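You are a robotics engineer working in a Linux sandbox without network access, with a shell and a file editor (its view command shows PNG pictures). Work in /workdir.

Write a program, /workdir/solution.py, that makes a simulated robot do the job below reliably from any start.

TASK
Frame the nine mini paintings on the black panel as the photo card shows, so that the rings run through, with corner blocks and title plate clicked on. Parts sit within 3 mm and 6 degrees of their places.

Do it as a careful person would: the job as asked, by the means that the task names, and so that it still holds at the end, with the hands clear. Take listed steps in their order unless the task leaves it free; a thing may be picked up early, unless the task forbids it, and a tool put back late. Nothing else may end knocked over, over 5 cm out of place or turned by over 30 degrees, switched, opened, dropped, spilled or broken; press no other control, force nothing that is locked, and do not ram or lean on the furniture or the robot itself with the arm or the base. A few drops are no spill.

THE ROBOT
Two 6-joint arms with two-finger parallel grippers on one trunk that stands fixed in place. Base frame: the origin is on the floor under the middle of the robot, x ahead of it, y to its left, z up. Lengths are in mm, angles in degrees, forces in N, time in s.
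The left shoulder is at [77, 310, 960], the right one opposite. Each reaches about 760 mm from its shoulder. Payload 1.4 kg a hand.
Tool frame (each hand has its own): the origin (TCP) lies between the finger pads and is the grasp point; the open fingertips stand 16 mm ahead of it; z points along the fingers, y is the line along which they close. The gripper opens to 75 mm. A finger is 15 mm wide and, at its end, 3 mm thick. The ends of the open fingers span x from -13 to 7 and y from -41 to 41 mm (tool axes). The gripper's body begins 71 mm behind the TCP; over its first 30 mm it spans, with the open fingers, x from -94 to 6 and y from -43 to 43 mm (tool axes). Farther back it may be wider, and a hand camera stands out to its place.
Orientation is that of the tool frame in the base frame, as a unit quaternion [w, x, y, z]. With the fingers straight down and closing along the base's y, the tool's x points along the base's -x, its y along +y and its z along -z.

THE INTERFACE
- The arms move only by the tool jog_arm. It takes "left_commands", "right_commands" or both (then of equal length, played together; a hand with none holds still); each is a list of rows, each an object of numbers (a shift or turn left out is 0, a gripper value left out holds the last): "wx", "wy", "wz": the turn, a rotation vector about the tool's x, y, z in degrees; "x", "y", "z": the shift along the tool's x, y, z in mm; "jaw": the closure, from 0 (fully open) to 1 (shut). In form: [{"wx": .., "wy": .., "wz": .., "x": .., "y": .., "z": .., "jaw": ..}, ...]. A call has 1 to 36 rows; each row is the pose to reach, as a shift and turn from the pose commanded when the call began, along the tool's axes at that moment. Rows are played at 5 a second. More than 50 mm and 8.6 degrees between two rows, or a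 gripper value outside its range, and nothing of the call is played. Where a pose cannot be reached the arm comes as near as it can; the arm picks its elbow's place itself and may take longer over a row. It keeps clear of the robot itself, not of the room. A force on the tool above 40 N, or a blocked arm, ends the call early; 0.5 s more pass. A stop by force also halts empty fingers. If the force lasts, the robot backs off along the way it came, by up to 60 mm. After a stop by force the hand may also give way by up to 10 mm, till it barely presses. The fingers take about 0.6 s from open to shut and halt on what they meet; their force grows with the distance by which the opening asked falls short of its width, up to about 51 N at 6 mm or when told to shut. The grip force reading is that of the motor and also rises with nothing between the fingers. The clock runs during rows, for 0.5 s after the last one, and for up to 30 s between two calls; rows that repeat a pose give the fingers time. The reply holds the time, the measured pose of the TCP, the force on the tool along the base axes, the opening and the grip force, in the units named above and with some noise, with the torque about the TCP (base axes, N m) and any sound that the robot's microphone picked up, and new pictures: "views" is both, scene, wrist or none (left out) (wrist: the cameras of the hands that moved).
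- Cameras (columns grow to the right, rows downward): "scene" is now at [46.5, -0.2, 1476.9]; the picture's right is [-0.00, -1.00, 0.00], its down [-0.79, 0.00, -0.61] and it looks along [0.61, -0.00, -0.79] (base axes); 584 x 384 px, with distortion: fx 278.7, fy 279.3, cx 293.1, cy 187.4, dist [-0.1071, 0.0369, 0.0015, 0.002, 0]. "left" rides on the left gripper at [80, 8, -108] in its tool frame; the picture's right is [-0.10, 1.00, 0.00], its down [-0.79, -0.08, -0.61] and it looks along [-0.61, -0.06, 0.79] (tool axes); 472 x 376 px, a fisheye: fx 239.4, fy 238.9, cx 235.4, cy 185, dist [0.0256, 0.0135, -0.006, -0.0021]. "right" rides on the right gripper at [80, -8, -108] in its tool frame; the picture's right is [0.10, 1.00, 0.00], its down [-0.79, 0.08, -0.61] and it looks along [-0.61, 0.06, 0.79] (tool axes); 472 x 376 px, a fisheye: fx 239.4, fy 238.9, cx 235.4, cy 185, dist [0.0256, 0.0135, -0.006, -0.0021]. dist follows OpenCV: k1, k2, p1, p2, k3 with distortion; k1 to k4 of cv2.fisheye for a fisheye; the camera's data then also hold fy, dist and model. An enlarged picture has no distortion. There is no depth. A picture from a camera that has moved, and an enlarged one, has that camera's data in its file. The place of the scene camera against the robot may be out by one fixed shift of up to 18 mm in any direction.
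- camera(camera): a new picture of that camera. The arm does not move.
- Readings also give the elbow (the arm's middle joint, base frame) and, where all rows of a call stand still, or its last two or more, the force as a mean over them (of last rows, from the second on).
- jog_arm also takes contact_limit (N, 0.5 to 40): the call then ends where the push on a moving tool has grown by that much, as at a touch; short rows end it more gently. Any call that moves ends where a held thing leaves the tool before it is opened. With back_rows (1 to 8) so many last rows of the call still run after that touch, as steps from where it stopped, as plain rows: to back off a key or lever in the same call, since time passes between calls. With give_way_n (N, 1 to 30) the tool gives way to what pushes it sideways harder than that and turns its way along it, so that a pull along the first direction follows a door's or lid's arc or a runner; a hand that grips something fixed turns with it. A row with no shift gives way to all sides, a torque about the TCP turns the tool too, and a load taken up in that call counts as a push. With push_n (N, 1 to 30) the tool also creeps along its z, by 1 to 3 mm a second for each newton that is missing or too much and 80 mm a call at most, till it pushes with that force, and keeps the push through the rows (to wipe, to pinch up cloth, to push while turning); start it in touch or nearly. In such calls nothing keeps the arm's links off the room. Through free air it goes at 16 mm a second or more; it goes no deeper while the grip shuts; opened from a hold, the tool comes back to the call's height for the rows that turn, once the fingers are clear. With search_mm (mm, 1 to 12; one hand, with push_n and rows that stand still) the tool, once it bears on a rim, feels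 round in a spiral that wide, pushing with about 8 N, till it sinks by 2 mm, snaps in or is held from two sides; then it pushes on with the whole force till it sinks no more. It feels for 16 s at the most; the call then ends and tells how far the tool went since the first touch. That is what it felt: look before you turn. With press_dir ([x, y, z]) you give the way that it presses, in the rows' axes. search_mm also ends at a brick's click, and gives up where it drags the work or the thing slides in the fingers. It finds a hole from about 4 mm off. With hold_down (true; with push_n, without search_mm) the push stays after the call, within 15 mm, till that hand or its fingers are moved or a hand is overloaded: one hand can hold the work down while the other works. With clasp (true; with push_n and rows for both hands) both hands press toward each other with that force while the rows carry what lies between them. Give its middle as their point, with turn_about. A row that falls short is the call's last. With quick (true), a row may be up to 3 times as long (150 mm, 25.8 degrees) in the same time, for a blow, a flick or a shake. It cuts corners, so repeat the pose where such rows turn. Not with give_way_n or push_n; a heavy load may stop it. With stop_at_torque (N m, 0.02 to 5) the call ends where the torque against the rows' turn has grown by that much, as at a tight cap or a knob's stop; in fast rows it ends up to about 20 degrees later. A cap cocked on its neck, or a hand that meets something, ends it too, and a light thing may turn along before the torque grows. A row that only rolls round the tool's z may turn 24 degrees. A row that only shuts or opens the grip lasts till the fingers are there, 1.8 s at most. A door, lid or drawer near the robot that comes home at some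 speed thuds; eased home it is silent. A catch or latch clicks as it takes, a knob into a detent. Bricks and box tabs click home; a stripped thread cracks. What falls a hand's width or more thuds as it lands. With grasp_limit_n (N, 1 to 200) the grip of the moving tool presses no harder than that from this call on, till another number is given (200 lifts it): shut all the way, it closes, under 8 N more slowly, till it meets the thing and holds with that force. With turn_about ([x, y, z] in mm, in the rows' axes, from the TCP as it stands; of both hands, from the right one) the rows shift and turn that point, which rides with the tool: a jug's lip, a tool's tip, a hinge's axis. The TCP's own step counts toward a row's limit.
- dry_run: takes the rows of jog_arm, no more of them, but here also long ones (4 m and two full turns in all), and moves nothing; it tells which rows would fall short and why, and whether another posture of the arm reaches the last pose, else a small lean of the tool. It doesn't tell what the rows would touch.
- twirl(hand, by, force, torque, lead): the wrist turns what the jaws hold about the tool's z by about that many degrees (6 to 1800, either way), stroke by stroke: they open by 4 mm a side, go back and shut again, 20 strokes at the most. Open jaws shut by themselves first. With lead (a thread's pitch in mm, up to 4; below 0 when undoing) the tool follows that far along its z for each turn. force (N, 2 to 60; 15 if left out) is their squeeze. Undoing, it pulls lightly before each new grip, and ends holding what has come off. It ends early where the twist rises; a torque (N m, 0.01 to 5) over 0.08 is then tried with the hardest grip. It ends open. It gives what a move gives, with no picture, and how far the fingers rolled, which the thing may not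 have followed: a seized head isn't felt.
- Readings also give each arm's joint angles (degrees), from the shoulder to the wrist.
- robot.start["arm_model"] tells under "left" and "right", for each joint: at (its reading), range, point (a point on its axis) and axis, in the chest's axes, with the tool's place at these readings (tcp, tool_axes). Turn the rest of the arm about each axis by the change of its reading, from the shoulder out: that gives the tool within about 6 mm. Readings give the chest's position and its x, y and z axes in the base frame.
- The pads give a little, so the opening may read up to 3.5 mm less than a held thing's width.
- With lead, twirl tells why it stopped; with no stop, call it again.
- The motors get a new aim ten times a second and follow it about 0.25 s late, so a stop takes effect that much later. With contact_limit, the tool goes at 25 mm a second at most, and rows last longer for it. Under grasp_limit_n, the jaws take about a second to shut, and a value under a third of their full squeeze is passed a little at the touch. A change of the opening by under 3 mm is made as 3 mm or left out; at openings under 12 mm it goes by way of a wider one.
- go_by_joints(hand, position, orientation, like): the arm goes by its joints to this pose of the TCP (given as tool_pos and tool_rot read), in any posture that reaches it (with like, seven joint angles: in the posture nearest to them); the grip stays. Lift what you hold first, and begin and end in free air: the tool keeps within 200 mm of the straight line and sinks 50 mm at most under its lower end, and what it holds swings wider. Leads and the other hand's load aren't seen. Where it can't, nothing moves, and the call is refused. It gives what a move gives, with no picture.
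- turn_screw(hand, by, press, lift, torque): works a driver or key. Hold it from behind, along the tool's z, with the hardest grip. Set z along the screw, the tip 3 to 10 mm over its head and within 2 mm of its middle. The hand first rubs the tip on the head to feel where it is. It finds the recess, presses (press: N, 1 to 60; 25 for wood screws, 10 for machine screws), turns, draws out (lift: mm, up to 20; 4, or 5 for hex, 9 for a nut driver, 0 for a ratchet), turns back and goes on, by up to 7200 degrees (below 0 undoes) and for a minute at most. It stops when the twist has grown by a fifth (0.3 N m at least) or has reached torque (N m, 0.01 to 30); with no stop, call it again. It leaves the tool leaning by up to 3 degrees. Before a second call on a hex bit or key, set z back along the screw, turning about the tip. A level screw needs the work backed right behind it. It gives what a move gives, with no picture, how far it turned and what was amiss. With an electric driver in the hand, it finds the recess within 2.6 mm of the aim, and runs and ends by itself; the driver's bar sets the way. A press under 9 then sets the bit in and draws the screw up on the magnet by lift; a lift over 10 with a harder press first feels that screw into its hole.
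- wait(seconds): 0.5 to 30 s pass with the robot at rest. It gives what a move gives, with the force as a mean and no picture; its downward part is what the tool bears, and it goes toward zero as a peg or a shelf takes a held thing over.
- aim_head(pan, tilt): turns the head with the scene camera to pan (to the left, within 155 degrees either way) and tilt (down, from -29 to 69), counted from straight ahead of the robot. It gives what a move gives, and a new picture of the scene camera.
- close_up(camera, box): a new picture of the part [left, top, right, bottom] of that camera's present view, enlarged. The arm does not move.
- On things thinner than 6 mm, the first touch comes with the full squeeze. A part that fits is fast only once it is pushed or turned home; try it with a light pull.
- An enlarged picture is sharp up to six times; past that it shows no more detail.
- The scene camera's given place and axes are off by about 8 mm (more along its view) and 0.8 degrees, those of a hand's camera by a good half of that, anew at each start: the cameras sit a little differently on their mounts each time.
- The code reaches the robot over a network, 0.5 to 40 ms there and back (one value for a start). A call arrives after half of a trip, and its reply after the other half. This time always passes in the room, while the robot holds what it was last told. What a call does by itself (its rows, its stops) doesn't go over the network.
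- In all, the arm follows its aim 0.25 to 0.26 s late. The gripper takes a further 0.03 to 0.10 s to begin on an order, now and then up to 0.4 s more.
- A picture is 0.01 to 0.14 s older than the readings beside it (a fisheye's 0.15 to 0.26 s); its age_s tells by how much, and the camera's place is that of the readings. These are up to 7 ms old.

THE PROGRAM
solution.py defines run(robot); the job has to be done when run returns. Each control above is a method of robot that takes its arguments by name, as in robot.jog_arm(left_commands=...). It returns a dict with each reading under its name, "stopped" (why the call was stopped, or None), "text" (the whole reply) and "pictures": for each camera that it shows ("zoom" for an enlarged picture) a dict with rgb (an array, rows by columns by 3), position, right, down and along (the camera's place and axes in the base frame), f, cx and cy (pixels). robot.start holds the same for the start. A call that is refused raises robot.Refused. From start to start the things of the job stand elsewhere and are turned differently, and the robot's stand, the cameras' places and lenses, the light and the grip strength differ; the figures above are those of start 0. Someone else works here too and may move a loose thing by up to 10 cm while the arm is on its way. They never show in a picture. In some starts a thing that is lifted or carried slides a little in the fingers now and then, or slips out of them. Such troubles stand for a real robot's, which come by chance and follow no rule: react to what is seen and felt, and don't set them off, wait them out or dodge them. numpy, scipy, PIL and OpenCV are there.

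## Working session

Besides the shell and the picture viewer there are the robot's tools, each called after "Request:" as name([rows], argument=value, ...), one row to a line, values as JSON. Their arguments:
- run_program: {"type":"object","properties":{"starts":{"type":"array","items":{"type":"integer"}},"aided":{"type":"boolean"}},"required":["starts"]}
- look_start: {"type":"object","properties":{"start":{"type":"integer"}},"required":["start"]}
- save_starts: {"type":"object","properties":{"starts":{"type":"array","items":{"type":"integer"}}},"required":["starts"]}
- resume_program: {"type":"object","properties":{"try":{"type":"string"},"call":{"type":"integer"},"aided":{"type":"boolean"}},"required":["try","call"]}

Start 0 reads:
clock: 0.0
left_tool_pos: [266.9, 452.3, 959.2]
left_tool_rot: [-0.003, 0.0, 1.0, 0.003]
left_wrist_force: [0.9, 0.3, -0.3]
left_moment: [-0.06, 0.0, -0.01]
left_grip_width: 75.1
left_gripper_force: 0.0
left_joint angles: [-31.0, 4.9, 0.0, 104.2, 70.9, 90.4, -30.9]
left_elbow: [96.9, 322.1, 1222.9]
right_tool_pos: [253.6, -471.6, 960.6]
right_tool_rot: [0.0, 0.002, 1.0, -0.005]
right_wrist_force: [-0.1, 0.3, 0.8]
right_moment: [-0.01, 0.0, 0.04]
right_grip_width: 75.1
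right_gripper_force: 0.1
right_joint angles: [-35.6, 4.4, 0.0, 104.4, 70.8, 90.5, -35.4]
right_elbow: [93.1, -323.1, 1223.0]
chest position: [0.1, 0.1, 960.1]
chest axes: [[1.0, 0.0, 0.0], [0.0, 1.0, 0.0], [0.0, 0.0, 1.0]]
head pan, tilt: [-0.1, 52.1]
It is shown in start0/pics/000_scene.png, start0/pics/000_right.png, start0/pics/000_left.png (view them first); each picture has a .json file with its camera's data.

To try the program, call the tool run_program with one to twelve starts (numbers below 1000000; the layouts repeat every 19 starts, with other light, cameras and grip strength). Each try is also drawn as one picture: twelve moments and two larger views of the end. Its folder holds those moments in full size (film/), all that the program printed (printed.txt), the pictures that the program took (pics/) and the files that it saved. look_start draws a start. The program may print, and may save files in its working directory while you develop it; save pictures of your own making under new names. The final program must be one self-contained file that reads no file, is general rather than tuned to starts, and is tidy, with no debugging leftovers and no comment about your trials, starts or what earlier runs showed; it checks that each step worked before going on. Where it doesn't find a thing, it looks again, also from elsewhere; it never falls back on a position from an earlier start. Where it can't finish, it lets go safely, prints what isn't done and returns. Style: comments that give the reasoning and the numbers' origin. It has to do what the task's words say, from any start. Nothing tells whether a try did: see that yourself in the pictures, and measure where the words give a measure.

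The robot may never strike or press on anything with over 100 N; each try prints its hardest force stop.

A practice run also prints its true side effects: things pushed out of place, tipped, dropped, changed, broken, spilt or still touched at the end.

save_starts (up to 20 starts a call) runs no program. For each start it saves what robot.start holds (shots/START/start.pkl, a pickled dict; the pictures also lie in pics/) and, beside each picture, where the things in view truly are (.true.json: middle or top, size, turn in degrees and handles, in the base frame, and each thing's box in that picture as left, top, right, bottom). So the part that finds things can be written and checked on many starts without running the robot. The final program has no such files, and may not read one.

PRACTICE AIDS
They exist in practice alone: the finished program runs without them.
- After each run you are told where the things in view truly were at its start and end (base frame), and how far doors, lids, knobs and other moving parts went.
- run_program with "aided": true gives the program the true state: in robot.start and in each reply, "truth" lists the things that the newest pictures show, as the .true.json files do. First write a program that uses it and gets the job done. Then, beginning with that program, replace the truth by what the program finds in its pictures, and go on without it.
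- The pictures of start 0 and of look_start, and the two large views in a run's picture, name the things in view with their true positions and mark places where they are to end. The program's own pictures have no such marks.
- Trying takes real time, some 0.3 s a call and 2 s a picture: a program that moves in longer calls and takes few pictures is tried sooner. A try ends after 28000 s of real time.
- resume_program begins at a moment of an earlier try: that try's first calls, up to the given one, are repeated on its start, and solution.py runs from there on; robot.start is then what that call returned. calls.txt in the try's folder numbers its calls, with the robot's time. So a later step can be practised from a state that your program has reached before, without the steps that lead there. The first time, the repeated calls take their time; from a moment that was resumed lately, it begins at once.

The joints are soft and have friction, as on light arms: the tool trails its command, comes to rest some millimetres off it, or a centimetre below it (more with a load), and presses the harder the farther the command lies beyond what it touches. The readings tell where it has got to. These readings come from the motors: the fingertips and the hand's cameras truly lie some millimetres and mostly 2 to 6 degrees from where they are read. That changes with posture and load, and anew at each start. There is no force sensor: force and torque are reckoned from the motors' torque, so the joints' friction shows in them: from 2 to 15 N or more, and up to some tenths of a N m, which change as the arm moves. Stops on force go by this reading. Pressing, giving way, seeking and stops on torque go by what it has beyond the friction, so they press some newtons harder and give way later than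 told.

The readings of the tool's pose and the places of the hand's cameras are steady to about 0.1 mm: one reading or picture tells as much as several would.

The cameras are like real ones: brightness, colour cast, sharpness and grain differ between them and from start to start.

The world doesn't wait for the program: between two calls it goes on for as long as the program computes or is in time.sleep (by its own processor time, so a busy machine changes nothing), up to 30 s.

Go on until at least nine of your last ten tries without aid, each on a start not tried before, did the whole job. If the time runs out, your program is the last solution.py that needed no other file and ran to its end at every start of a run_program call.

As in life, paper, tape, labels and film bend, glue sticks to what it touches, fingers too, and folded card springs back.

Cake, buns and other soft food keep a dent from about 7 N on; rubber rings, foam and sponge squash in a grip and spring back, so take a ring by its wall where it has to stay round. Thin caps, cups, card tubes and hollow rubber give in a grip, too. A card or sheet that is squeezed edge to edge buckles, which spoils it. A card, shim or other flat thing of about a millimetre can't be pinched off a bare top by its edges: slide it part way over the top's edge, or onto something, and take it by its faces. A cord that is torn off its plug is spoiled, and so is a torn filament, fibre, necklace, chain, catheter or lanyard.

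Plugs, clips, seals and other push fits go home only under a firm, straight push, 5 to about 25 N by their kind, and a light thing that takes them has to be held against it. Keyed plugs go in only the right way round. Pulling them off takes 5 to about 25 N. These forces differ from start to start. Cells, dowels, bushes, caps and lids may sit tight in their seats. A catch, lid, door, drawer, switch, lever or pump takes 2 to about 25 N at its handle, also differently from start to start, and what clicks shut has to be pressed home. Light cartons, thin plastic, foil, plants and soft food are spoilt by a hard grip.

```bash
cd /workdir; ls -laR . | head -50; cat start0/pics/*.json; nproc; free -g; python3 -c "import cv2, numpy, scipy; print(cv2.__version__, numpy.__version__, scipy.__version__)"
```

```text
.:
total 16
drwxr-xr-x  4 agent agent 4096 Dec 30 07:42 .
drwxr-xr-x 22 root  root  4096 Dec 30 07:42 ..
drwxr-xr-x  2 agent agent 4096 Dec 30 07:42 pics
drwxr-xr-x  3 agent agent 4096 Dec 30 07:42 start0

./pics:
total 8
drwxr-xr-x 2 agent agent 4096 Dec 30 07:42 .
drwxr-xr-x 4 agent agent 4096 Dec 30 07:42 ..

./start0:
total 12
drwxr-xr-x 3 agent agent 4096 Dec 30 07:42 .
drwxr-xr-x 4 agent agent 4096 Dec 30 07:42 ..
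drwxr-xr-x 2 agent agent 4096 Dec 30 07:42 pics

./start0/pics:
total 952
drwxr-xr-x 2 agent agent   4096 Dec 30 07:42 .
drwxr-xr-x 3 agent agent   4096 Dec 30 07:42 ..
-rw-r--r-- 1 agent agent    272 Jan  1  1970 000_left.json
-rw-r--r-- 1 agent agent 275354 Jan  1  1970 000_left.png
-rw-r--r-- 1 agent agent    273 Jan  1  1970 000_right.json
-rw-r--r-- 1 agent agent 302796 Jan  1  1970 000_right.png
-rw-r--r-- 1 agent agent    269 Jan  1  1970 000_scene.json
-rw-r--r-- 1 agent agent 370734 Jan  1  1970 000_scene.png
{"position": [188.3, 459.3, 1068.0], "right": [0.0947, 0.9955, 0.0066], "down": [0.7907, -0.0792, 0.607], "along": [0.6049, -0.0523, -0.7947], "f": 239.4, "cx": 235.4, "cy": 185.0, "fy": 238.9, "dist": [0.0256, 0.0135, -0.006, -0.0021], "model": "fisheye", "age_s": 0.238}{"position": [173.6, -478.0, 1067.4], "right": [-0.0959, 0.9953, -0.0091], "down": [0.7874, 0.0815, 0.6111], "along": [0.609, 0.0516, -0.7915], "f": 239.4, "cx": 235.4, "cy": 185.0, "fy": 238.9, "dist": [0.0256, 0.0135, -0.006, -0.0021], "model": "fisheye", "age_s": 0.165}{"position": [46.5, -0.2, 1476.9], "right": [-0.0014, -1.0, 0.0], "down": [-0.7893, 0.0011, -0.6141], "along": [0.6141, -0.0008, -0.7893], "f": 278.7, "cx": 293.1, "cy": 187.4, "fy": 279.3, "dist": [-0.1071, 0.0369, 0.0015, 0.002, 0], "model": "radial", "age_s": 0.113}2
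               total        used        free      shared  buff/cache   available
Mem:               3           0           3           0           0           3
Swap:              0           0           0
4.12.0 2.3.5 1.16.1
```

View /workdir/start0/pics/000_scene.png

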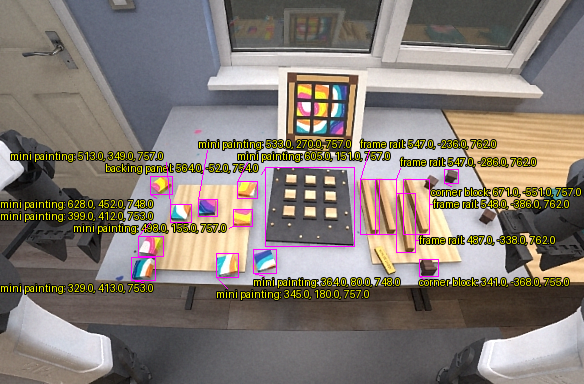

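View /workdir/start0/pics/000_right.png

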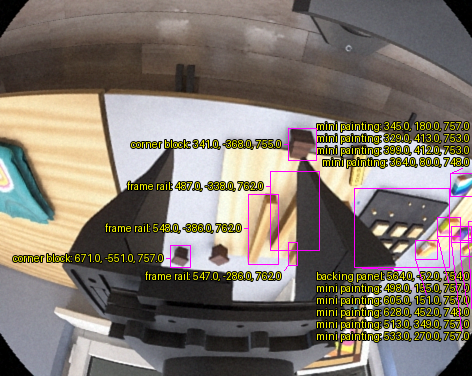

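View /workdir/start0/pics/000_left.png

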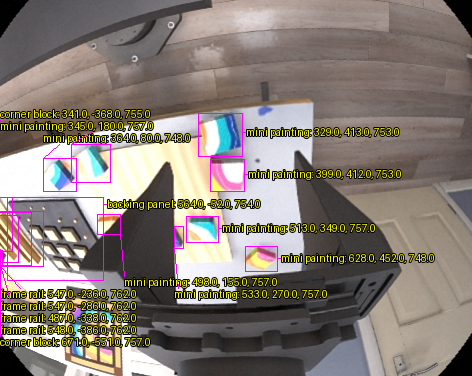

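Request:
save_starts(starts=[0,1,2,3,4,5,6,7,8,9,10,11,12,13,14,15,16,17,18])

```text
shots/0: start.pkl, pics/000_scene.true.json, pics/000_right.true.json, pics/000_left.true.json
shots/1: start.pkl, pics/000_scene.true.json, pics/000_right.true.json, pics/000_left.true.json
shots/2: start.pkl, pics/000_scene.true.json, pics/000_right.true.json, pics/000_left.true.json
shots/3: start.pkl, pics/000_scene.true.json, pics/000_right.true.json, pics/000_left.true.json
shots/4: start.pkl, pics/000_scene.true.json, pics/000_right.true.json, pics/000_left.true.json
shots/5: start.pkl, pics/000_scene.true.json, pics/000_right.true.json, pics/000_left.true.json
shots/6: start.pkl, pics/000_scene.true.json, pics/000_right.true.json, pics/000_left.true.json
shots/7: start.pkl, pics/000_scene.true.json, pics/000_right.true.json, pics/000_left.true.json
shots/8: start.pkl, pics/000_scene.true.json, pics/000_right.true.json, pics/000_left.true.json
shots/9: start.pkl, pics/000_scene.true.json, pics/000_right.true.json, pics/000_left.true.json
shots/10: start.pkl, pics/000_scene.true.json, pics/000_right.true.json, pics/000_left.true.json
shots/11: start.pkl, pics/000_scene.true.json, pics/000_right.true.json, pics/000_left.true.json
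shots/12: start.pkl, pics/000_scene.true.json, pics/000_right.true.json, pics/000_left.true.json
shots/13: start.pkl, pics/000_scene.true.json, pics/000_right.true.json, pics/000_left.true.json
shots/14: start.pkl, pics/000_scene.true.json, pics/000_right.true.json, pics/000_left.true.json
shots/15: start.pkl, pics/000_scene.true.json, pics/000_right.true.json, pics/000_left.true.json
shots/16: start.pkl, pics/000_scene.true.json, pics/000_right.true.json, pics/000_left.true.json
shots/17: start.pkl, pics/000_scene.true.json, pics/000_right.true.json, pics/000_left.true.json
shots/18: start.pkl, pics/000_scene.true.json, pics/000_right.true.json, pics/000_left.true.json
```

Request:
look_start(start=1)

```text
clock: 0.0
left_tool_pos: [373.5, 199.2, 960.9]
left_tool_rot: [0.002, 0.001, 1.0, -0.003]
left_wrist_force: [0.1, 0.2, 0.3]
left_moment: [0.02, 0.0, 0.01]
left_grip_width: 74.9
left_gripper_force: 0.1
left_joint angles: [15.6, 21.8, 0.0, 82.8, 75.1, 89.7, 15.5]
left_elbow: [173.9, 268.0, 1205.0]
right_tool_pos: [285.7, -427.7, 960.3]
right_tool_rot: [-0.003, 0.001, 1.0, -0.003]
right_wrist_force: [-0.2, 0.0, 0.1]
right_moment: [-0.02, 0.0, 0.0]
right_grip_width: 74.9
right_gripper_force: 0.1
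right_joint angles: [-25.1, 6.0, 0.0, 102.8, 71.3, 90.4, -25.1]
right_elbow: [103.0, -320.1, 1223.0]
chest position: [0.1, 0.1, 960.1]
chest axes: [[1.0, 0.0, 0.0], [0.0, 1.0, 0.0], [0.0, 0.0, 1.0]]
head pan, tilt: [3.1, 59.5]
pictures: runs/002_start1/pics/000_scene.png, runs/002_start1/pics/000_right.png, runs/002_start1/pics/000_left.png
```

```bash
cd /workdir; ls -R shots/0 runs; cat shots/0/pics/000_scene.true.json; python3 -c "
import pickle
s=pickle.load(open('shots/0/start.pkl','rb'))
for k,v in s.items():
    if k=='pictures':
        for c,p in v.items():
            print(c,{a:(b if a!='rgb' else b.shape) for a,b in p.items()})
    else: print(k,repr(v))
"
```

```text
runs:
002_start1

runs/002_start1:
pics

runs/002_start1/pics:
000_left.json
000_left.png
000_right.json
000_right.png
000_scene.json
000_scene.png

shots/0:
pics
start.pkl

shots/0/pics:
000_left.json
000_left.png
000_left.true.json
000_right.json
000_right.png
000_right.true.json
000_scene.json
000_scene.png
000_scene.true.json
{"time_s": 0.0, "things": [{"name": "backing panel", "centre": [564.0, -52.0, 754.0], "size": [256.0, 288.0, 28.0], "yaw": -93.0, "tilt": 0, "foot_top_z": [740.0, 768.0], "box": [265, 167, 354, 246]}, {"name": "mini painting", "centre": [498.0, 155.0, 757.0], "size": [50.0, 50.0, 16.0], "yaw": 92.0, "tilt": 0, "foot_top_z": [749.0, 765.0], "box": [233, 209, 252, 226]}, {"name": "mini painting", "centre": [605.0, 151.0, 757.0], "size": [50.0, 50.0, 16.0], "yaw": 171.0, "tilt": 0, "foot_top_z": [749.0, 765.0], "box": [237, 181, 257, 198]}, {"name": "mini painting", "centre": [364.0, 80.0, 748.0], "size": [50.0, 50.0, 16.0], "yaw": 19.0, "tilt": 0, "foot_top_z": [740.0, 756.0], "box": [253, 249, 276, 273]}, {"name": "mini painting", "centre": [399.0, 412.0, 753.0], "size":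 [50.0, 50.0, 16.0], "yaw": 79.0, "tilt": 11, "foot_top_z": [740.0, 766.0], "box": [138, 236, 163, 256]}, {"name": "mini painting", "centre": [628.0, 452.0, 748.0], "size": [50.0, 50.0, 16.0], "yaw": -38.0, "tilt": 0, "foot_top_z": [740.0, 756.0], "box": [150, 176, 172, 194]}, {"name": "mini painting", "centre": [329.0, 413.0, 753.0], "size": [50.0, 50.0, 16.0], "yaw": 95.0, "tilt": 11, "foot_top_z": [740.0, 766.0], "box": [131, 257, 155, 280]}, {"name": "mini painting", "centre": [345.0, 180.0, 757.0], "size": [50.0, 50.0, 16.0], "yaw": -164.0, "tilt": 0, "foot_top_z": [749.0, 765.0], "box": [216, 253, 238, 277]}, {"name": "mini painting", "centre": [513.0, 349.0, 757.0], "size": [50.0, 50.0, 16.0], "yaw": 178.0, "tilt": 0, "foot_top_z": [749.0, 765.0], "box": [170, 204, 191, 222]}, {"name": "mini painting", "centre": [533.0, 270.0, 757.0], "size": [50.0, 50.0, 16.0], "yaw": 5.0, "tilt": 0, "foot_top_z": [749.0, 765.0], "box": [198, 199, 217, 216]}, {"name": "frame rail", "centre": [547.0, -236.0, 762.0], "size": [195.0, 20.0, 26.0], "yaw": 1.0, "tilt": 0, "foot_top_z": [749.0, 775.0], "box": [360, 179, 379, 234]}, {"name": "frame rail", "centre": [547.0, -286.0, 762.0], "size": [195.0, 20.0, 26.0], "yaw": 1.0, "tilt": 0, "foot_top_z": [749.0, 775.0], "box": [375, 179, 396, 234]}, {"name": "frame rail", "centre": [487.0, -338.0, 762.0], "size": [195.0, 20.0, 26.0], "yaw": 174.0, "tilt": 0, "foot_top_z": [749.0, 775.0], "box": [396, 193, 415, 252]}, {"name": "frame rail", "centre": [548.0, -386.0, 762.0], "size": [195.0, 20.0, 26.0], "yaw": 1.0, "tilt": 0, "foot_top_z": [749.0, 775.0], "box": [403, 179, 429, 234]}, {"name": "corner block", "centre": [671.0, -551.0, 757.0], "size": [34.0, 34.0, 35.0], "yaw": 65.0, "tilt": 0, "foot_top_z": [740.0, 775.0], "box": [444, 169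, 458, 183]}, {"name": "corner block", "centre": [341.0, -368.0, 755.0], "size": [34.0, 34.0, 35.0], "yaw": 91.0, "tilt": 81, "foot_top_z": [736.0, 775.0], "box": [419, 259, 438, 276]}]}stopped None
text 'clock: 0.0\nleft_tool_pos: [266.9, 452.3, 959.2]\nleft_tool_rot: [-0.003, 0.0, 1.0, 0.003]\nleft_wrist_force: [0.9, 0.3, -0.3]\nleft_moment: [-0.06, 0.0, -0.01]\nleft_grip_width: 75.1\nleft_gripper_force: 0.0\nleft_joint angles: [-31.0, 4.9, 0.0, 104.2, 70.9, 90.4, -30.9]\nleft_elbow: [96.9, 322.1, 1222.9]\nright_tool_pos: [253.6, -471.6, 960.6]\nright_tool_rot: [0.0, 0.002, 1.0, -0.005]\nright_wrist_force: [-0.1, 0.3, 0.8]\nright_moment: [-0.01, 0.0, 0.04]\nright_grip_width: 75.1\nright_gripper_force: 0.1\nright_joint angles: [-35.6, 4.4, 0.0, 104.4, 70.8, 90.5, -35.4]\nright_elbow: [93.1, -323.1, 1223.0]\nchest position: [0.1, 0.1, 960.1]\nchest axes: [[1.0, 0.0, 0.0], [0.0, 1.0, 0.0], [0.0, 0.0, 1.0]]\nhead pan, tilt: [-0.1, 52.1]'
clock 0.0
left_tool_pos [266.9, 452.3, 959.2]
left_tool_rot [-0.003, 0.0, 1.0, 0.003]
left_wrist_force [0.9, 0.3, -0.3]
left_moment [-0.06, 0.0, -0.01]
left_grip_width 75.1
left_gripper_force 0.0
left_joint angles [-31.0, 4.9, 0.0, 104.2, 70.9, 90.4, -30.9]
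left_elbow [96.9, 322.1, 1222.9]
right_tool_pos [253.6, -471.6, 960.6]
right_tool_rot [0.0, 0.002, 1.0, -0.005]
right_wrist_force [-0.1, 0.3, 0.8]
right_moment [-0.01, 0.0, 0.04]
right_grip_width 75.1
right_gripper_force 0.1
right_joint angles [-35.6, 4.4, 0.0, 104.4, 70.8, 90.5, -35.4]
right_elbow [93.1, -323.1, 1223.0]
chest position [0.1, 0.1, 960.1]
chest axes [[1.0, 0.0, 0.0], [0.0, 1.0, 0.0], [0.0, 0.0, 1.0]]
head pan, tilt [-0.1, 52.1]
scene {'position': array([ 4.6500e+01, -2.0000e-01,  1.4769e+03]), 'right': array([-0.0014, -1.    ,  0.    ]), 'down': array([-0.7893,  0.0011, -0.6141]), 'along': array([ 0.6141, -0.0008, -0.7893]), 'f': 278.7, 'cx': 293.1, 'cy': 187.4, 'fy': 279.3, 'dist': array([-0.1071,  0.0369,  0.0015,  0.002 ,  0.    ]), 'model': 'radial', 'age_s': 0.113, 'rgb': (384, 584, 3)}
right {'position': array([ 173.6, -478. , 1067.4]), 'right': array([-0.0959,  0.9953, -0.0091]), 'down': array([0.7874, 0.0815, 0.6111]), 'along': array([ 0.609 ,  0.0516, -0.7915]), 'f': 239.4, 'cx': 235.4, 'cy': 185.0, 'fy': 238.9, 'dist': array([ 0.0256,  0.0135, -0.006 , -0.0021]), 'model': 'fisheye', 'age_s': 0.165, 'rgb': (376, 472, 3)}
left {'position': array([ 188.3,  459.3, 1068. ]), 'right': array([0.0947, 0.9955, 0.0066]), 'down': array([ 0.7907, -0.0792,  0.607 ]), 'along': array([ 0.6049, -0.0523, -0.7947]), 'f': 239.4, 'cx': 235.4, 'cy': 185.0, 'fy': 238.9, 'dist': array([ 0.0256,  0.0135, -0.006 , -0.0021]), 'model': 'fisheye', 'age_s': 0.238, 'rgb': (376, 472, 3)}
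arm_model {'left': {'at': [-30.99, 4.95, 0.0, 104.25, 70.9, 90.44, -30.94], 'range': [[-148.0, 173.0], [-88.0, 118.0], [0.0, 0.0], [2.0, 175.0], [-88.0, 88.0], [2.0, 178.0], [-118.0, 118.0]], 'point': [[60.0, 300.0, -40.9], [77.2, 310.3, 0.0], [77.2, 310.3, 0.0], [96.7, 322.0, 263.0], [311.9, 451.3, 239.1], [345.7, 471.6, 165.1], [311.6, 451.5, 129.8]], 'axis': [[0.0, 0.0, -1.0], [-0.5149, 0.8572, 0.0], [0.0, 0.0, 0.0], [-0.5149, 0.8572, 0.0], [-0.5149, 0.8572, 0.0], [0.8572, 0.5149, -0.0017], [0.0054, -0.0057, 1.0]], 'slides': [False, False, False, False, False, False, False], 'tcp': [266.9, 452.2, -0.9], 'tool_axes': [[-1.0, -0.0008, 0.0054], [-0.0008, 1.0, 0.0057], [-0.0054, 0.0057, -1.0]]}, 'right': {'at': [-35.56, 4.43, 0.0, 104.42, 70.8, 90.51, -35.36], 'range': [[-148.0, 173.0], [-88.0, 118.0], [0.0, 0.0], [2.0, 175.0], [-88.0, 88.0], [2.0, 178.0], [-118.0, 118.0]], 'point': [[60.0, -300.0, -40.9], [76.3, -311.6, 0.0], [76.3, -311.6, 0.0], [92.9, -323.5, 263.2], [297.3, -469.6, 240.8], [329.8, -492.8, 167.1], [297.6, -470.2, 131.5]], 'axis': [[0.0, 0.0, 1.0], [0.5815, 0.8135, 0.0], [0.0, 0.0, 0.0], [0.5815, 0.8135, 0.0], [0.5815, 0.8135, 0.0], [-0.8135, 0.5815, -0.0061], [-0.0002, -0.0108, -0.9999]], 'slides': [False, False, False, False, False, False, False], 'tcp': [253.6, -471.5, 0.6], 'tool_axes': [[-1.0, 0.0035, 0.0002], [0.0035, 0.9999, -0.0108], [-0.0002, -0.0108, -0.9999]]}}
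```

View /workdir/runs/002_start1/pics/000_scene.png

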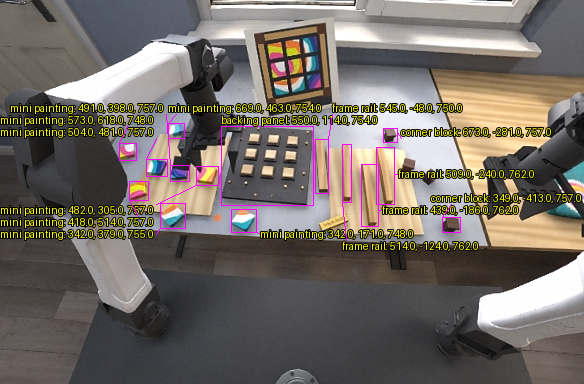

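```bash
cd /workdir; mkdir -p view; python3 -c "
import pickle,cv2,numpy as np,json
ims=[]
for i in range(19):
    s=pickle.load(open(f'shots/{i}/start.pkl','rb'))
    im=s['pictures']['scene']['rgb'][:,:,::-1].copy()
    cv2.putText(im,str(i),(5,25),0,0.8,(0,0,255),2)
    ims.append(im)
    print(i,s['left_tool_pos'],s['right_tool_pos'],s['head pan, tilt'],s['pictures']['scene']['position'],s['pictures']['scene']['f'])
ims.append(ims[0]*0)
for k in range(4):
    sub=ims[k*6:k*6+6]
    while len(sub)<6: sub.append(ims[0]*0)
    cv2.imwrite(f'view/all{k}.png',np.vstack([np.hstack(sub[:3]),np.hstack(sub[3:])]))
cv2.imwrite('view/s0.png',cv2.resize(ims[0][50:300,100:520],None,fx=4,fy=4,interpolation=cv2.INTER_CUBIC))
"
```

```text
0 [266.9, 452.3, 959.2] [253.6, -471.6, 960.6] [-0.1, 52.1] [ 4.6500e+01 -2.0000e-01  1.4769e+03] 278.7
1 [373.5, 199.2, 960.9] [285.7, -427.7, 960.3] [3.1, 59.5] [  35.6    4.4 1465.6] 269.2
2 [228.1, 494.6, 999.5] [285.3, -422.5, 995.0] [8.7, 52.7] [  44.6   13.9 1475.9] 292.7
3 [323.9, 84.2, 961.0] [320.3, -231.1, 1022.9] [-8.1, 59.5] [  34.8  -11.5 1465.5] 311.4
4 [284.0, 432.0, 960.5] [317.2, -235.5, 1026.7] [-3.5, 61.6] [  32.1   -4.9 1462.6] 335.6
5 [275.6, 437.5, 958.3] [327.5, -220.0, 983.7] [2.2, 60.0] [  34.7    3.  1464.9] 248.2
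6 [314.4, 115.5, 987.4] [235.2, -490.0, 1019.3] [-2.2, 66.1] [  24.8   -2.8 1456.8] 272.5
7 [250.8, 474.7, 1026.3] [269.3, -449.2, 960.1] [-3.0, 50.6] [  48.4   -5.  1479.3] 285.8
8 [243.2, 485.2, 961.3] [277.9, -441.6, 961.0] [4.0, 49.3] [  50.     6.7 1481.5] 317.0
9 [267.8, 53.1, 960.9] [229.9, -494.2, 1003.4] [-7.1, 57.3] [  38.4  -10.5 1468.8] 262.3
10 [266.6, 62.5, 960.9] [221.5, -499.4, 1027.7] [-10.1, 61.6] [  31.2  -13.7 1462.7] 334.8
11 [318.5, 102.4, 985.2] [252.9, -471.9, 960.6] [-7.0, 60.1] [  34.1   -9.8 1464.8] 260.2
12 [262.1, 463.0, 961.4] [261.3, -463.6, 960.7] [0.4, 59.9] [3.500e+01 5.000e-01 1.465e+03] 328.0
13 [290.8, 164.6, 981.5] [268.1, -453.8, 960.0] [2.6, 59.4] [  35.8    3.8 1465.8] 272.1
14 [299.4, 146.2, 1014.4] [308.0, -129.1, 1006.2] [-1.2, 59.9] [  35.    -1.6 1465. ] 287.0
15 [225.5, 495.6, 1021.5] [289.1, -423.1, 959.4] [7.3, 51.7] [  46.2   11.8 1477.5] 310.3
16 [257.4, 467.1, 960.4] [301.5, -143.7, 960.7] [8.0, 58.4] [  36.7   11.7 1467.2] 306.9
17 [218.7, 509.3, 961.2] [291.5, -409.9, 958.8] [8.2, 59.5] [  34.8   11.7 1465.6] 248.5
18 [324.0, 84.2, 960.9] [293.1, -557.5, 959.8] [-9.6, 62.6] [  29.7  -12.8 1461.4] 327.1
```

View /workdir/view/s0.png

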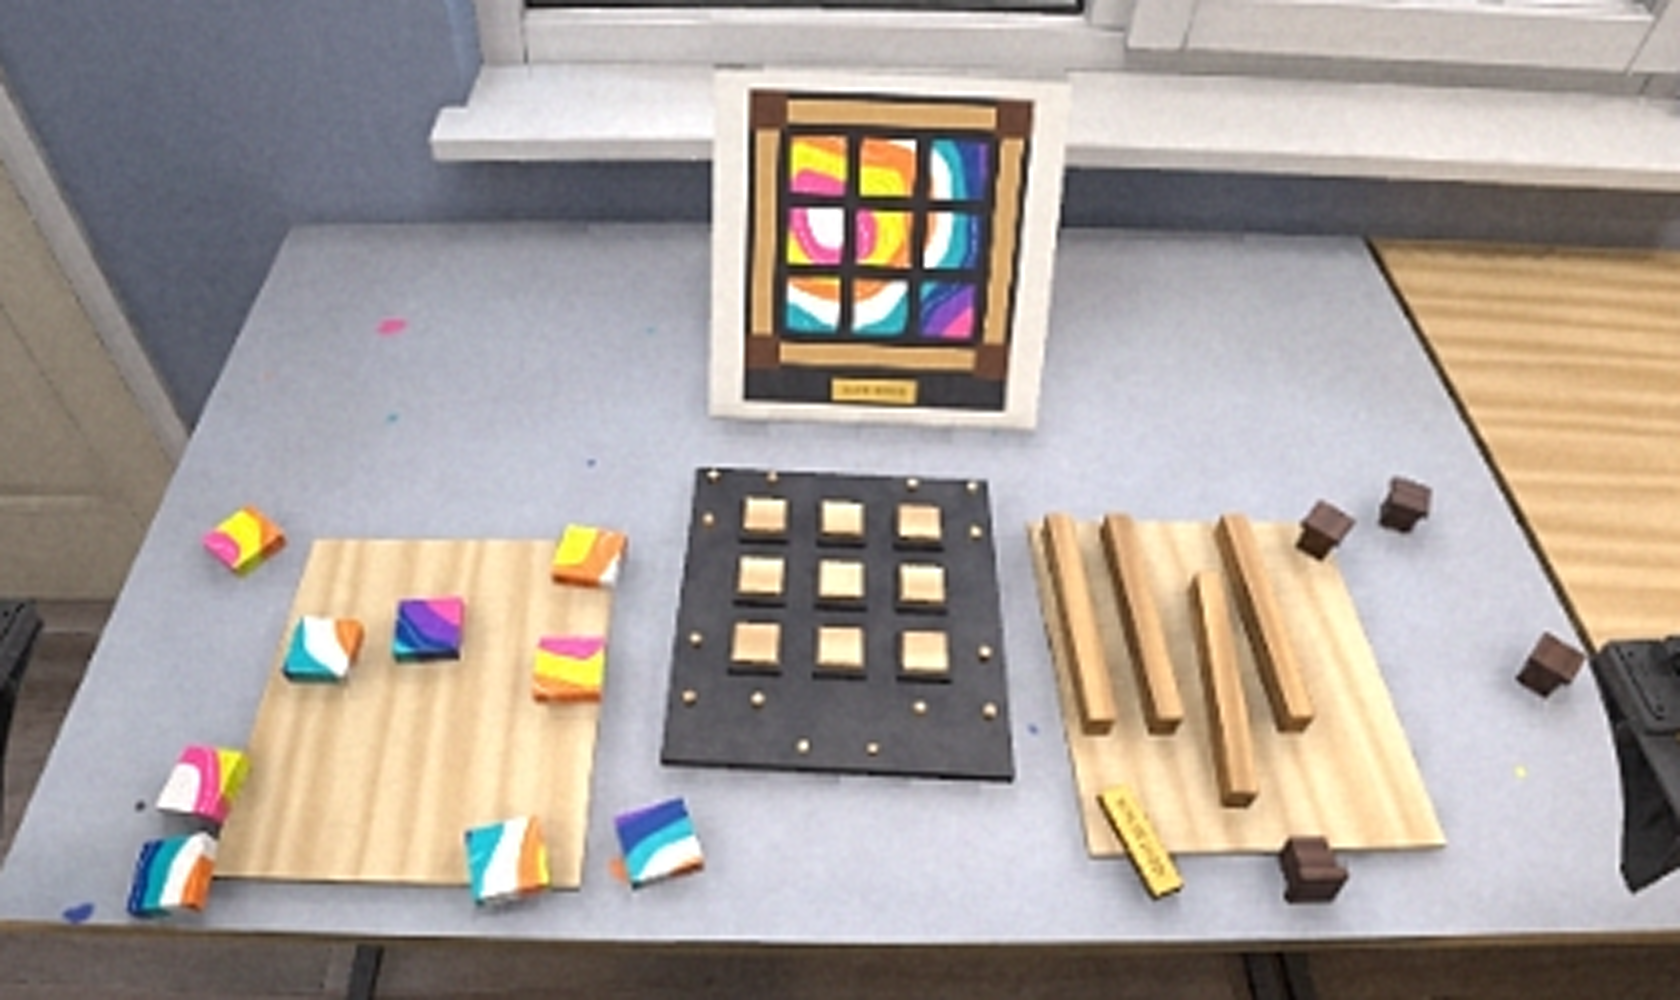

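View /workdir/view/all0.png

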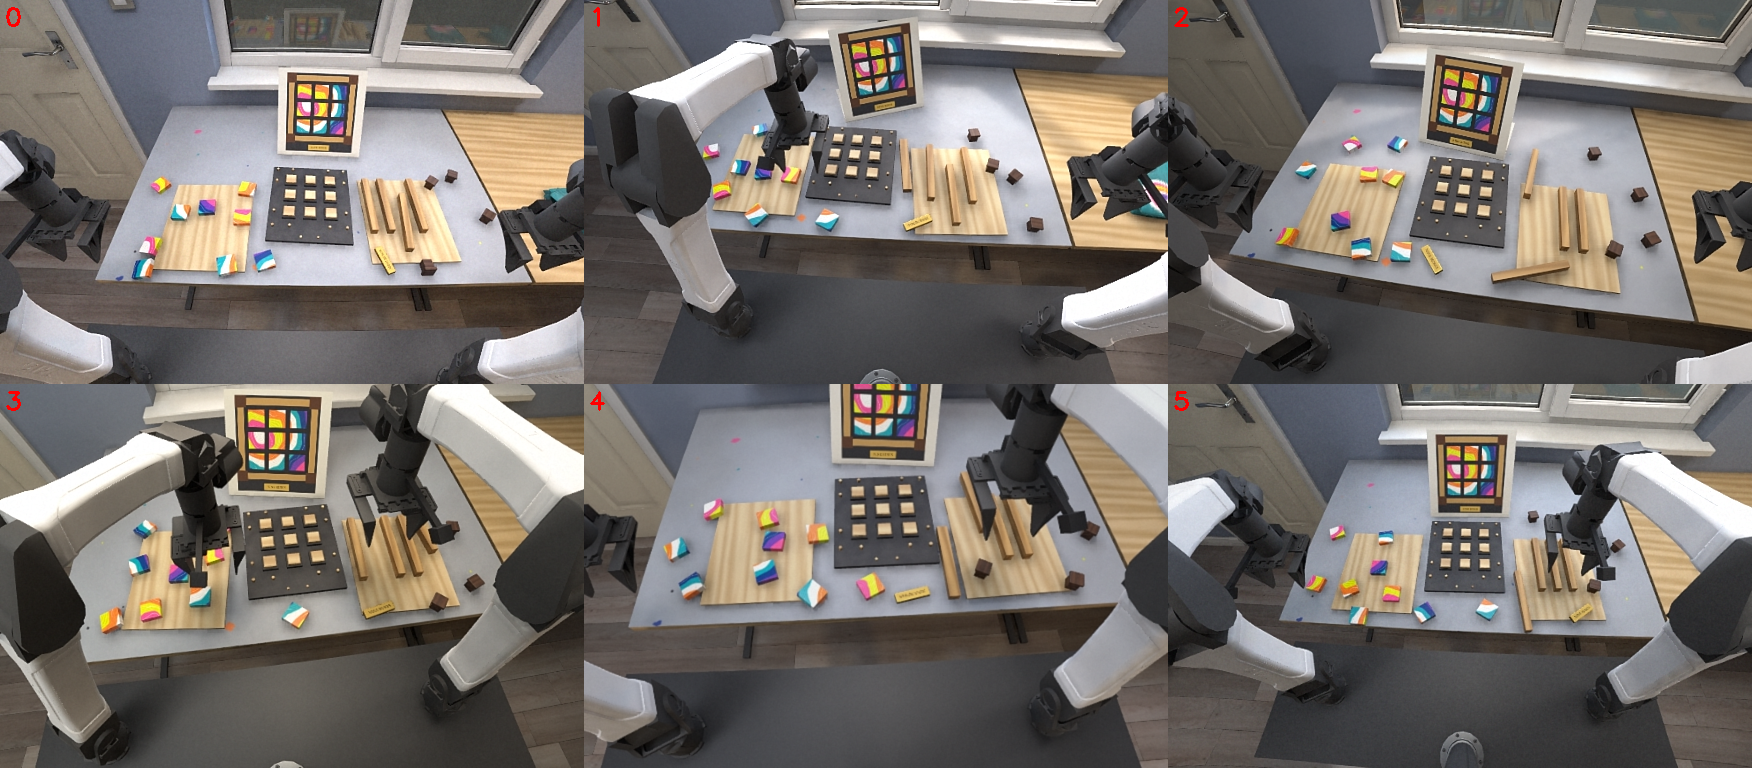

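View /workdir/view/all1.png

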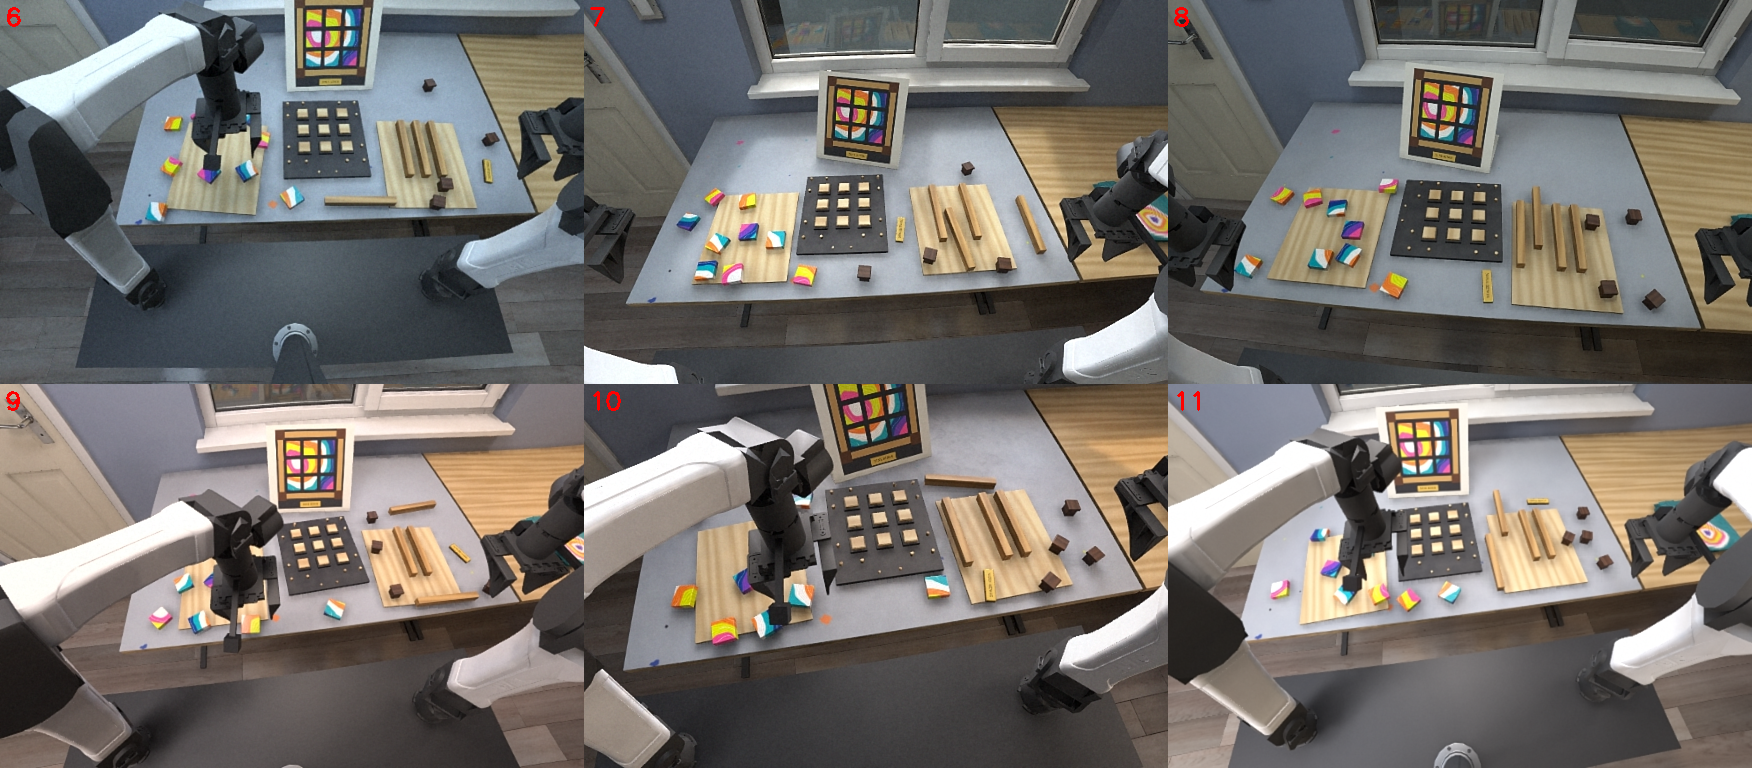

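View /workdir/view/all2.png

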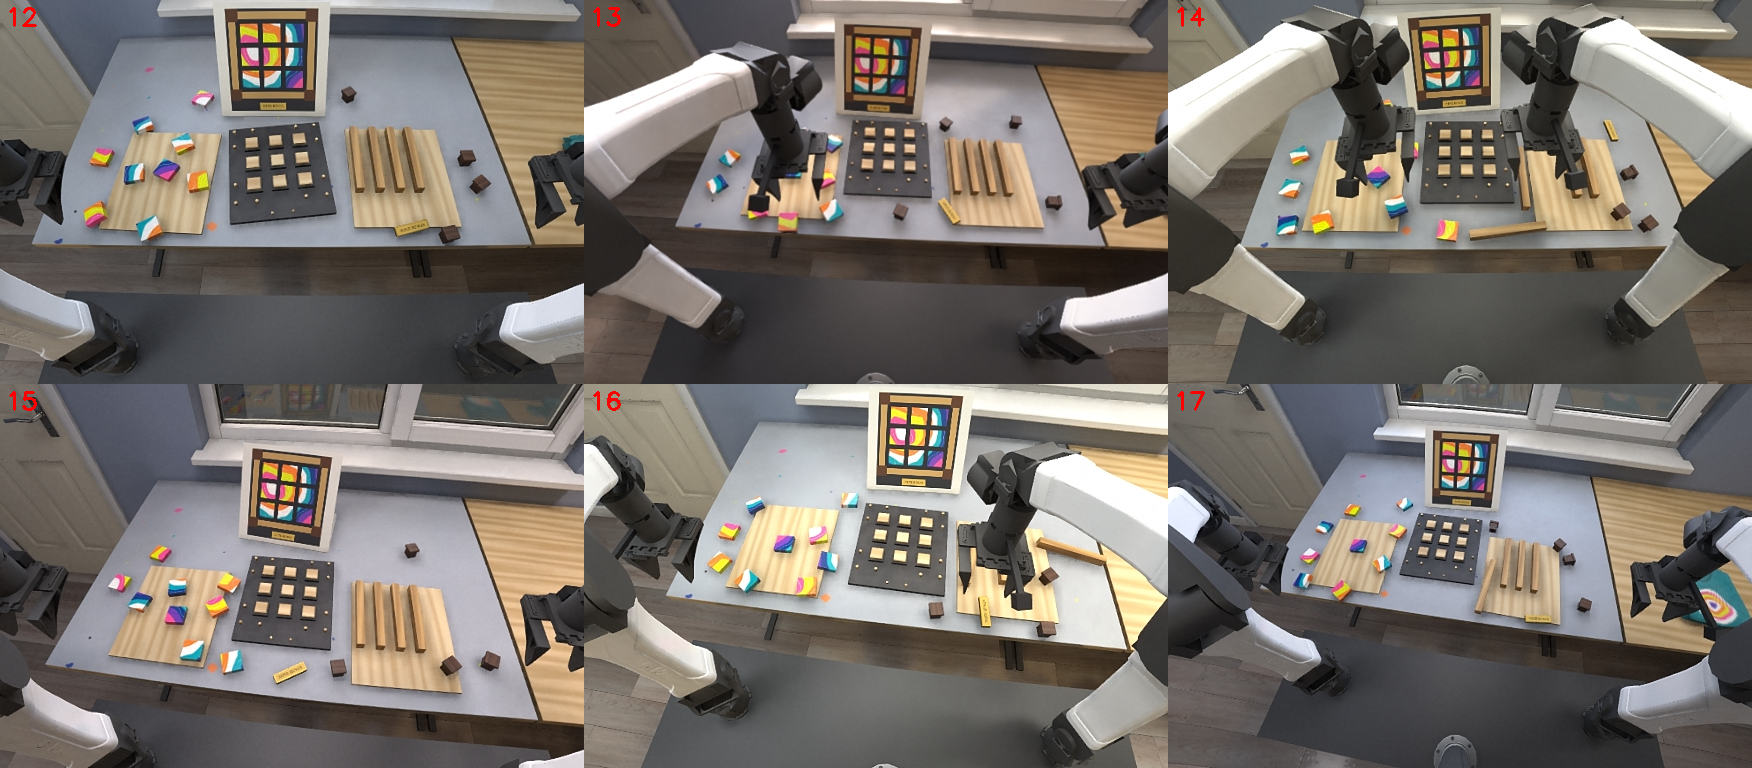

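```bash
cd /workdir; python3 -c "
import json
for i in range(19):
    T={}
    for c in ['scene','left','right']:
        for t in json.load(open(f'shots/{i}/pics/000_{c}.true.json'))['things']:
            T[(t['name'],tuple(t['centre']))]=t
    print('---',i)
    for n in sorted(set(k[0] for k in T)):
        print(' ',n,[ (int(t['centre'][0]),int(t['centre'][1]),int(t['centre'][2]),int(t['yaw']))+((('T',t['tilt']),) if t['tilt'] else ()) for k,t in T.items() if k[0]==n], [t['size'] for k,t in T.items() if k[0]==n][0] if i<2 or n not in ('backing panel','mini painting','frame rail','corner block') else '')
" | tr -d "' " 
```

```text
---0
backingpanel[(564,-52,754,-93)][256.0,288.0,28.0]
cornerblock[(671,-551,757,65),(341,-368,755,91,(T,81))][34.0,34.0,35.0]
framerail[(547,-236,762,1),(547,-286,762,1),(487,-338,762,174),(548,-386,762,1)][195.0,20.0,26.0]
minipainting[(498,155,757,92),(605,151,757,171),(364,80,748,19),(399,412,753,79,(T,11)),(628,452,748,-38),(329,413,753,95,(T,11)),(345,180,757,-164),(513,349,757,178),(533,270,757,5)][50.0,50.0,16.0]
---1
backingpanel[(550,114,754,-93)][256.0,288.0,28.0]
cornerblock[(349,-413,757,-97),(673,-281,757,-172)][34.0,34.0,35.0]
framerail[(545,-48,750,4,(T,90)),(514,-124,762,-1),(439,-186,762,-178),(509,-240,762,2)][195.0,20.0,26.0]
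minipainting[(482,305,757,174),(640,319,757,-26),(504,481,757,-95),(573,618,748,-72),(418,514,757,25),(669,463,754,-62,(T,11)),(342,379,755,-43,(T,12)),(342,171,748,-114),(491,398,757,9)][50.0,50.0,16.0]
---2
backingpanel[(522,78,754,-90)]
cornerblock[(399,-332,766,-23),(596,-444,757,18)]
framerail[(635,-119,760,172,(T,4)),(316,-118,762,-72),(486,-207,762,-1),(485,-257,762,-1)]
minipainting[(559,379,757,102),(555,299,757,-18),(706,330,748,68),(683,487,748,139),(318,541,754,-93,(T,15)),(317,319,757,22),(328,214,748,-82),(555,599,748,-106),(388,406,757,23)]
---3
backingpanel[(506,-80,754,-90)]
cornerblock[(326,-543,757,-70),(508,-553,757,-11)]
framerail[(474,-256,762,-2),(532,-456,762,7),(470,-355,762,-2),(468,-405,762,-2)]
minipainting[(504,136,757,15),(344,395,753,-161,(T,9)),(496,338,757,-76),(592,111,757,-37),(359,293,757,9),(623,339,754,138,(T,11)),(304,-64,748,140),(380,168,757,-94),(456,226,757,86)]
---4
backingpanel[(568,-60,754,-90)]
cornerblock[(494,-599,757,-38),(390,-281,766,-28)]
framerail[(428,-207,750,-180,(T,90)),(603,-304,762,-175),(520,-353,762,1),(521,-403,762,1)]
minipainting[(370,-18,748,-153),(521,111,755,12,(T,14)),(416,229,757,-163),(620,396,754,12,(T,12)),(576,241,757,107),(391,407,753,31,(T,9)),(500,474,748,32),(355,116,755,141,(T,13)),(503,217,757,-95)]
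---5
backingpanel[(516,15,754,-89)]
cornerblock[(398,-395,766,74),(672,-470,757,-143)]
framerail[(346,-166,762,7),(480,-228,762,2),(481,-278,762,2),(483,-328,762,2)]
minipainting[(351,238,757,-89),(362,381,757,122),(297,129,748,-55),(594,501,748,25),(378,508,748,-102),(568,302,757,12),(275,330,753,178,(T,12)),(315,-59,748,-120),(443,300,757,92)]
---6
backingpanel[(518,-110,754,-90)]
cornerblock[(277,-405,766,73),(492,-649,757,10)]
framerail[(294,-192,758,87,(T,3)),(463,-352,762,-2),(461,-402,762,-2),(459,-452,762,-2)]
minipainting[(505,85,757,-100),(586,378,748,-3),(594,123,753,-133,(T,9)),(606,285,754,141,(T,10)),(422,354,755,150,(T,12)),(397,124,757,122),(314,-5,748,33),(280,374,753,171,(T,9)),(395,234,757,145)]
---7
backingpanel[(562,73,754,-91)]
cornerblock[(351,15,757,-98),(386,-161,766,-20)]
framerail[(480,-489,753,178),(533,-210,762,0),(441,-255,762,7),(533,-310,762,0)]
minipainting[(633,500,754,-37,(T,10)),(608,380,757,12),(544,559,748,160),(364,366,757,-171),(358,172,748,-13),(376,443,757,4),(458,434,757,66),(463,264,757,0),(493,350,757,92)]
---8
backingpanel[(564,85,754,-180)]
cornerblock[(352,-412,757,-55),(591,-428,757,178)]
framerail[(520,-106,762,-2),(575,-154,762,178),(517,-206,762,-2),(515,-256,762,-2)]
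minipainting[(594,495,757,-64),(355,201,748,72),(564,409,757,8),(661,280,753,2,(T,12)),(602,602,748,-110),(421,330,757,73),(369,593,748,-102),(403,400,757,178),(496,342,757,-89)]
---9
backingpanel[(563,-168,754,-87)]
cornerblock[(543,-356,766,-109),(373,-364,766,-87)]
framerail[(330,-516,762,-92),(726,-566,753,-84),(523,-450,762,-3),(520,-500,762,-3)]
minipainting[(684,359,748,-54),(332,70,754,-5,(T,15)),(573,132,757,-152),(384,336,748,-47),(517,8,754,175,(T,14)),(354,216,757,114),(350,-174,748,-120),(490,273,757,-67),(485,175,757,-130)]
---10
backingpanel[(518,-110,754,-90)]
cornerblock[(346,-615,757,113),(386,-532,766,43)]
framerail[(469,-292,762,2),(634,-353,753,-103),(472,-392,762,2),(474,-442,762,2)]
minipainting[(493,133,757,-58),(398,369,753,-9,(T,10)),(642,82,748,-16),(641,373,748,122),(299,269,757,8),(302,176,757,-66),(333,-210,748,87),(356,98,757,165),(415,220,757,-63)]
---11
backingpanel[(568,-10,754,-90)]
cornerblock[(602,-529,757,-4),(494,-430,766,141)]
framerail[(452,-178,753,-179),(640,-238,762,177),(533,-310,762,0),(533,-360,762,0)]
minipainting[(359,89,748,37),(646,190,755,-21,(T,13)),(636,384,755,82,(T,14)),(446,487,748,8),(385,174,757,113),(397,275,757,-36),(366,-30,748,-36),(549,216,757,-5),(491,326,757,70)]
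---12
backingpanel[(508,44,754,-84)]
cornerblock[(318,-357,757,-79),(454,-472,757,-57)]
framerail[(533,-160,762,0),(533,-210,762,0),(533,-260,762,0),(533,-310,762,0)]
minipainting[(548,535,748,82),(464,246,757,13),(658,441,754,31,(T,9)),(763,280,748,155),(372,495,754,30,(T,10)),(488,420,757,101),(584,306,757,120),(333,344,757,119),(499,335,757,-115)]
---13
backingpanel[(568,-10,754,-90)]
cornerblock[(421,-493,755,83,(T,81)),(727,-443,757,174)]
framerail[(533,-210,762,0),(533,-260,762,0),(533,-310,762,0),(533,-360,762,0)]
minipainting[(326,259,754,94,(T,13)),(626,277,757,-52),(599,173,757,141),(357,354,757,-69),(467,177,757,32),(437,511,748,-43),(536,503,748,-116),(364,143,756,-53,(T,14)),(492,276,757,92)]
---14
backingpanel[(518,-10,754,-90)]
cornerblock[(304,-487,757,-61),(656,-184,757,142)]
framerail[(291,-112,758,-84,(T,3)),(452,-167,753,0),(483,-310,762,0),(483,-360,762,0)]
minipainting[(727,261,748,-62),(313,372,757,-64),(307,474,748,8),(547,160,755,92,(T,16)),(295,41,748,-98),(359,179,757,-155),(536,503,748,120),(420,497,748,79),(451,241,757,48)]
---15
backingpanel[(518,90,754,-90)]
cornerblock[(323,-56,757,102),(349,-323,766,-146)]
framerail[(483,-110,762,0),(483,-160,762,0),(483,-210,762,0),(483,-260,762,0)]
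minipainting[(643,519,748,-14),(544,263,755,165,(T,14)),(453,503,757,-11),(516,602,748,81),(463,277,757,-142),(514,410,757,-166),(316,202,748,21),(330,306,757,-88),(424,382,757,-176)]
---16
backingpanel[(534,17,754,-91)]
cornerblock[(338,-84,757,10),(320,-356,757,-87)]
framerail[(516,-181,762,-13),(568,-468,758,79,(T,3)),(536,-260,762,0),(536,-310,762,0)]
minipainting[(525,539,748,84),(415,525,748,-24),(450,212,755,90,(T,17)),(534,259,757,16),(366,251,757,-80),(631,490,755,-145,(T,11)),(689,194,748,6),(363,418,757,-32),(493,350,757,92)]
---17
backingpanel[(568,140,754,-90)]
cornerblock[(396,-346,757,73),(679,-32,755,174,(T,81))]
framerail[(419,-27,762,171),(522,-88,762,-3),(520,-138,762,-3),(518,-187,762,-3)]
minipainting[(331,439,755,147,(T,12)),(689,546,748,-5),(345,592,754,84,(T,11)),(446,618,748,-20),(599,322,757,-110),(585,625,748,-9),(449,335,757,47),(752,339,748,-38),(512,447,757,93)]
---18
backingpanel[(468,-60,754,-90)]
cornerblock[(670,-459,757,-1),(440,-243,766,91)]
framerail[(300,-237,762,2),(444,-296,762,2),(445,-346,762,2),(447,-396,762,2)]
minipainting[(415,145,757,-50),(516,136,757,20),(252,44,748,1),(518,249,757,179),(263,361,757,17),(337,365,757,87),(277,130,757,-84),(456,414,753,-36,(T,8)),(405,232,757,-78)]
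```

```bash
cd /workdir; cat > solution.py <<'EOF'
import pickle, time, os
import numpy as np
def run(robot):
    log=[]
    print(os.getcwd(), [a for a in dir(robot) if not a.startswith('_')])
    print(robot.start.get('truth'))
    for box in ([255,160,365,250],[270,62,375,160],[400,230,465,285],[420,160,500,230],[355,175,420,255],[125,230,190,285],[210,240,285,285]):
        t=time.time()
        r=robot.close_up(camera='scene',box=box)
        print(time.time()-t, r['text'])
        print({k:(v if k!='rgb' else v.shape) for k,v in r['pictures']['zoom'].items()})
        log.append(r)
    r=robot.close_up(camera='right',box=[260,110,340,175])
    print({k:(v if k!='rgb' else v.shape) for k,v in r['pictures']['zoom'].items()})
    r=robot.close_up(camera='right',box=[100,60,380,330])
    print({k:(v if k!='rgb' else v.shape) for k,v in r['pictures']['zoom'].items()})
    r=robot.camera(camera='right')
    print(r['text'], r.keys())
    print(r.get('truth'))
EOF
```

```text
(no output)
```

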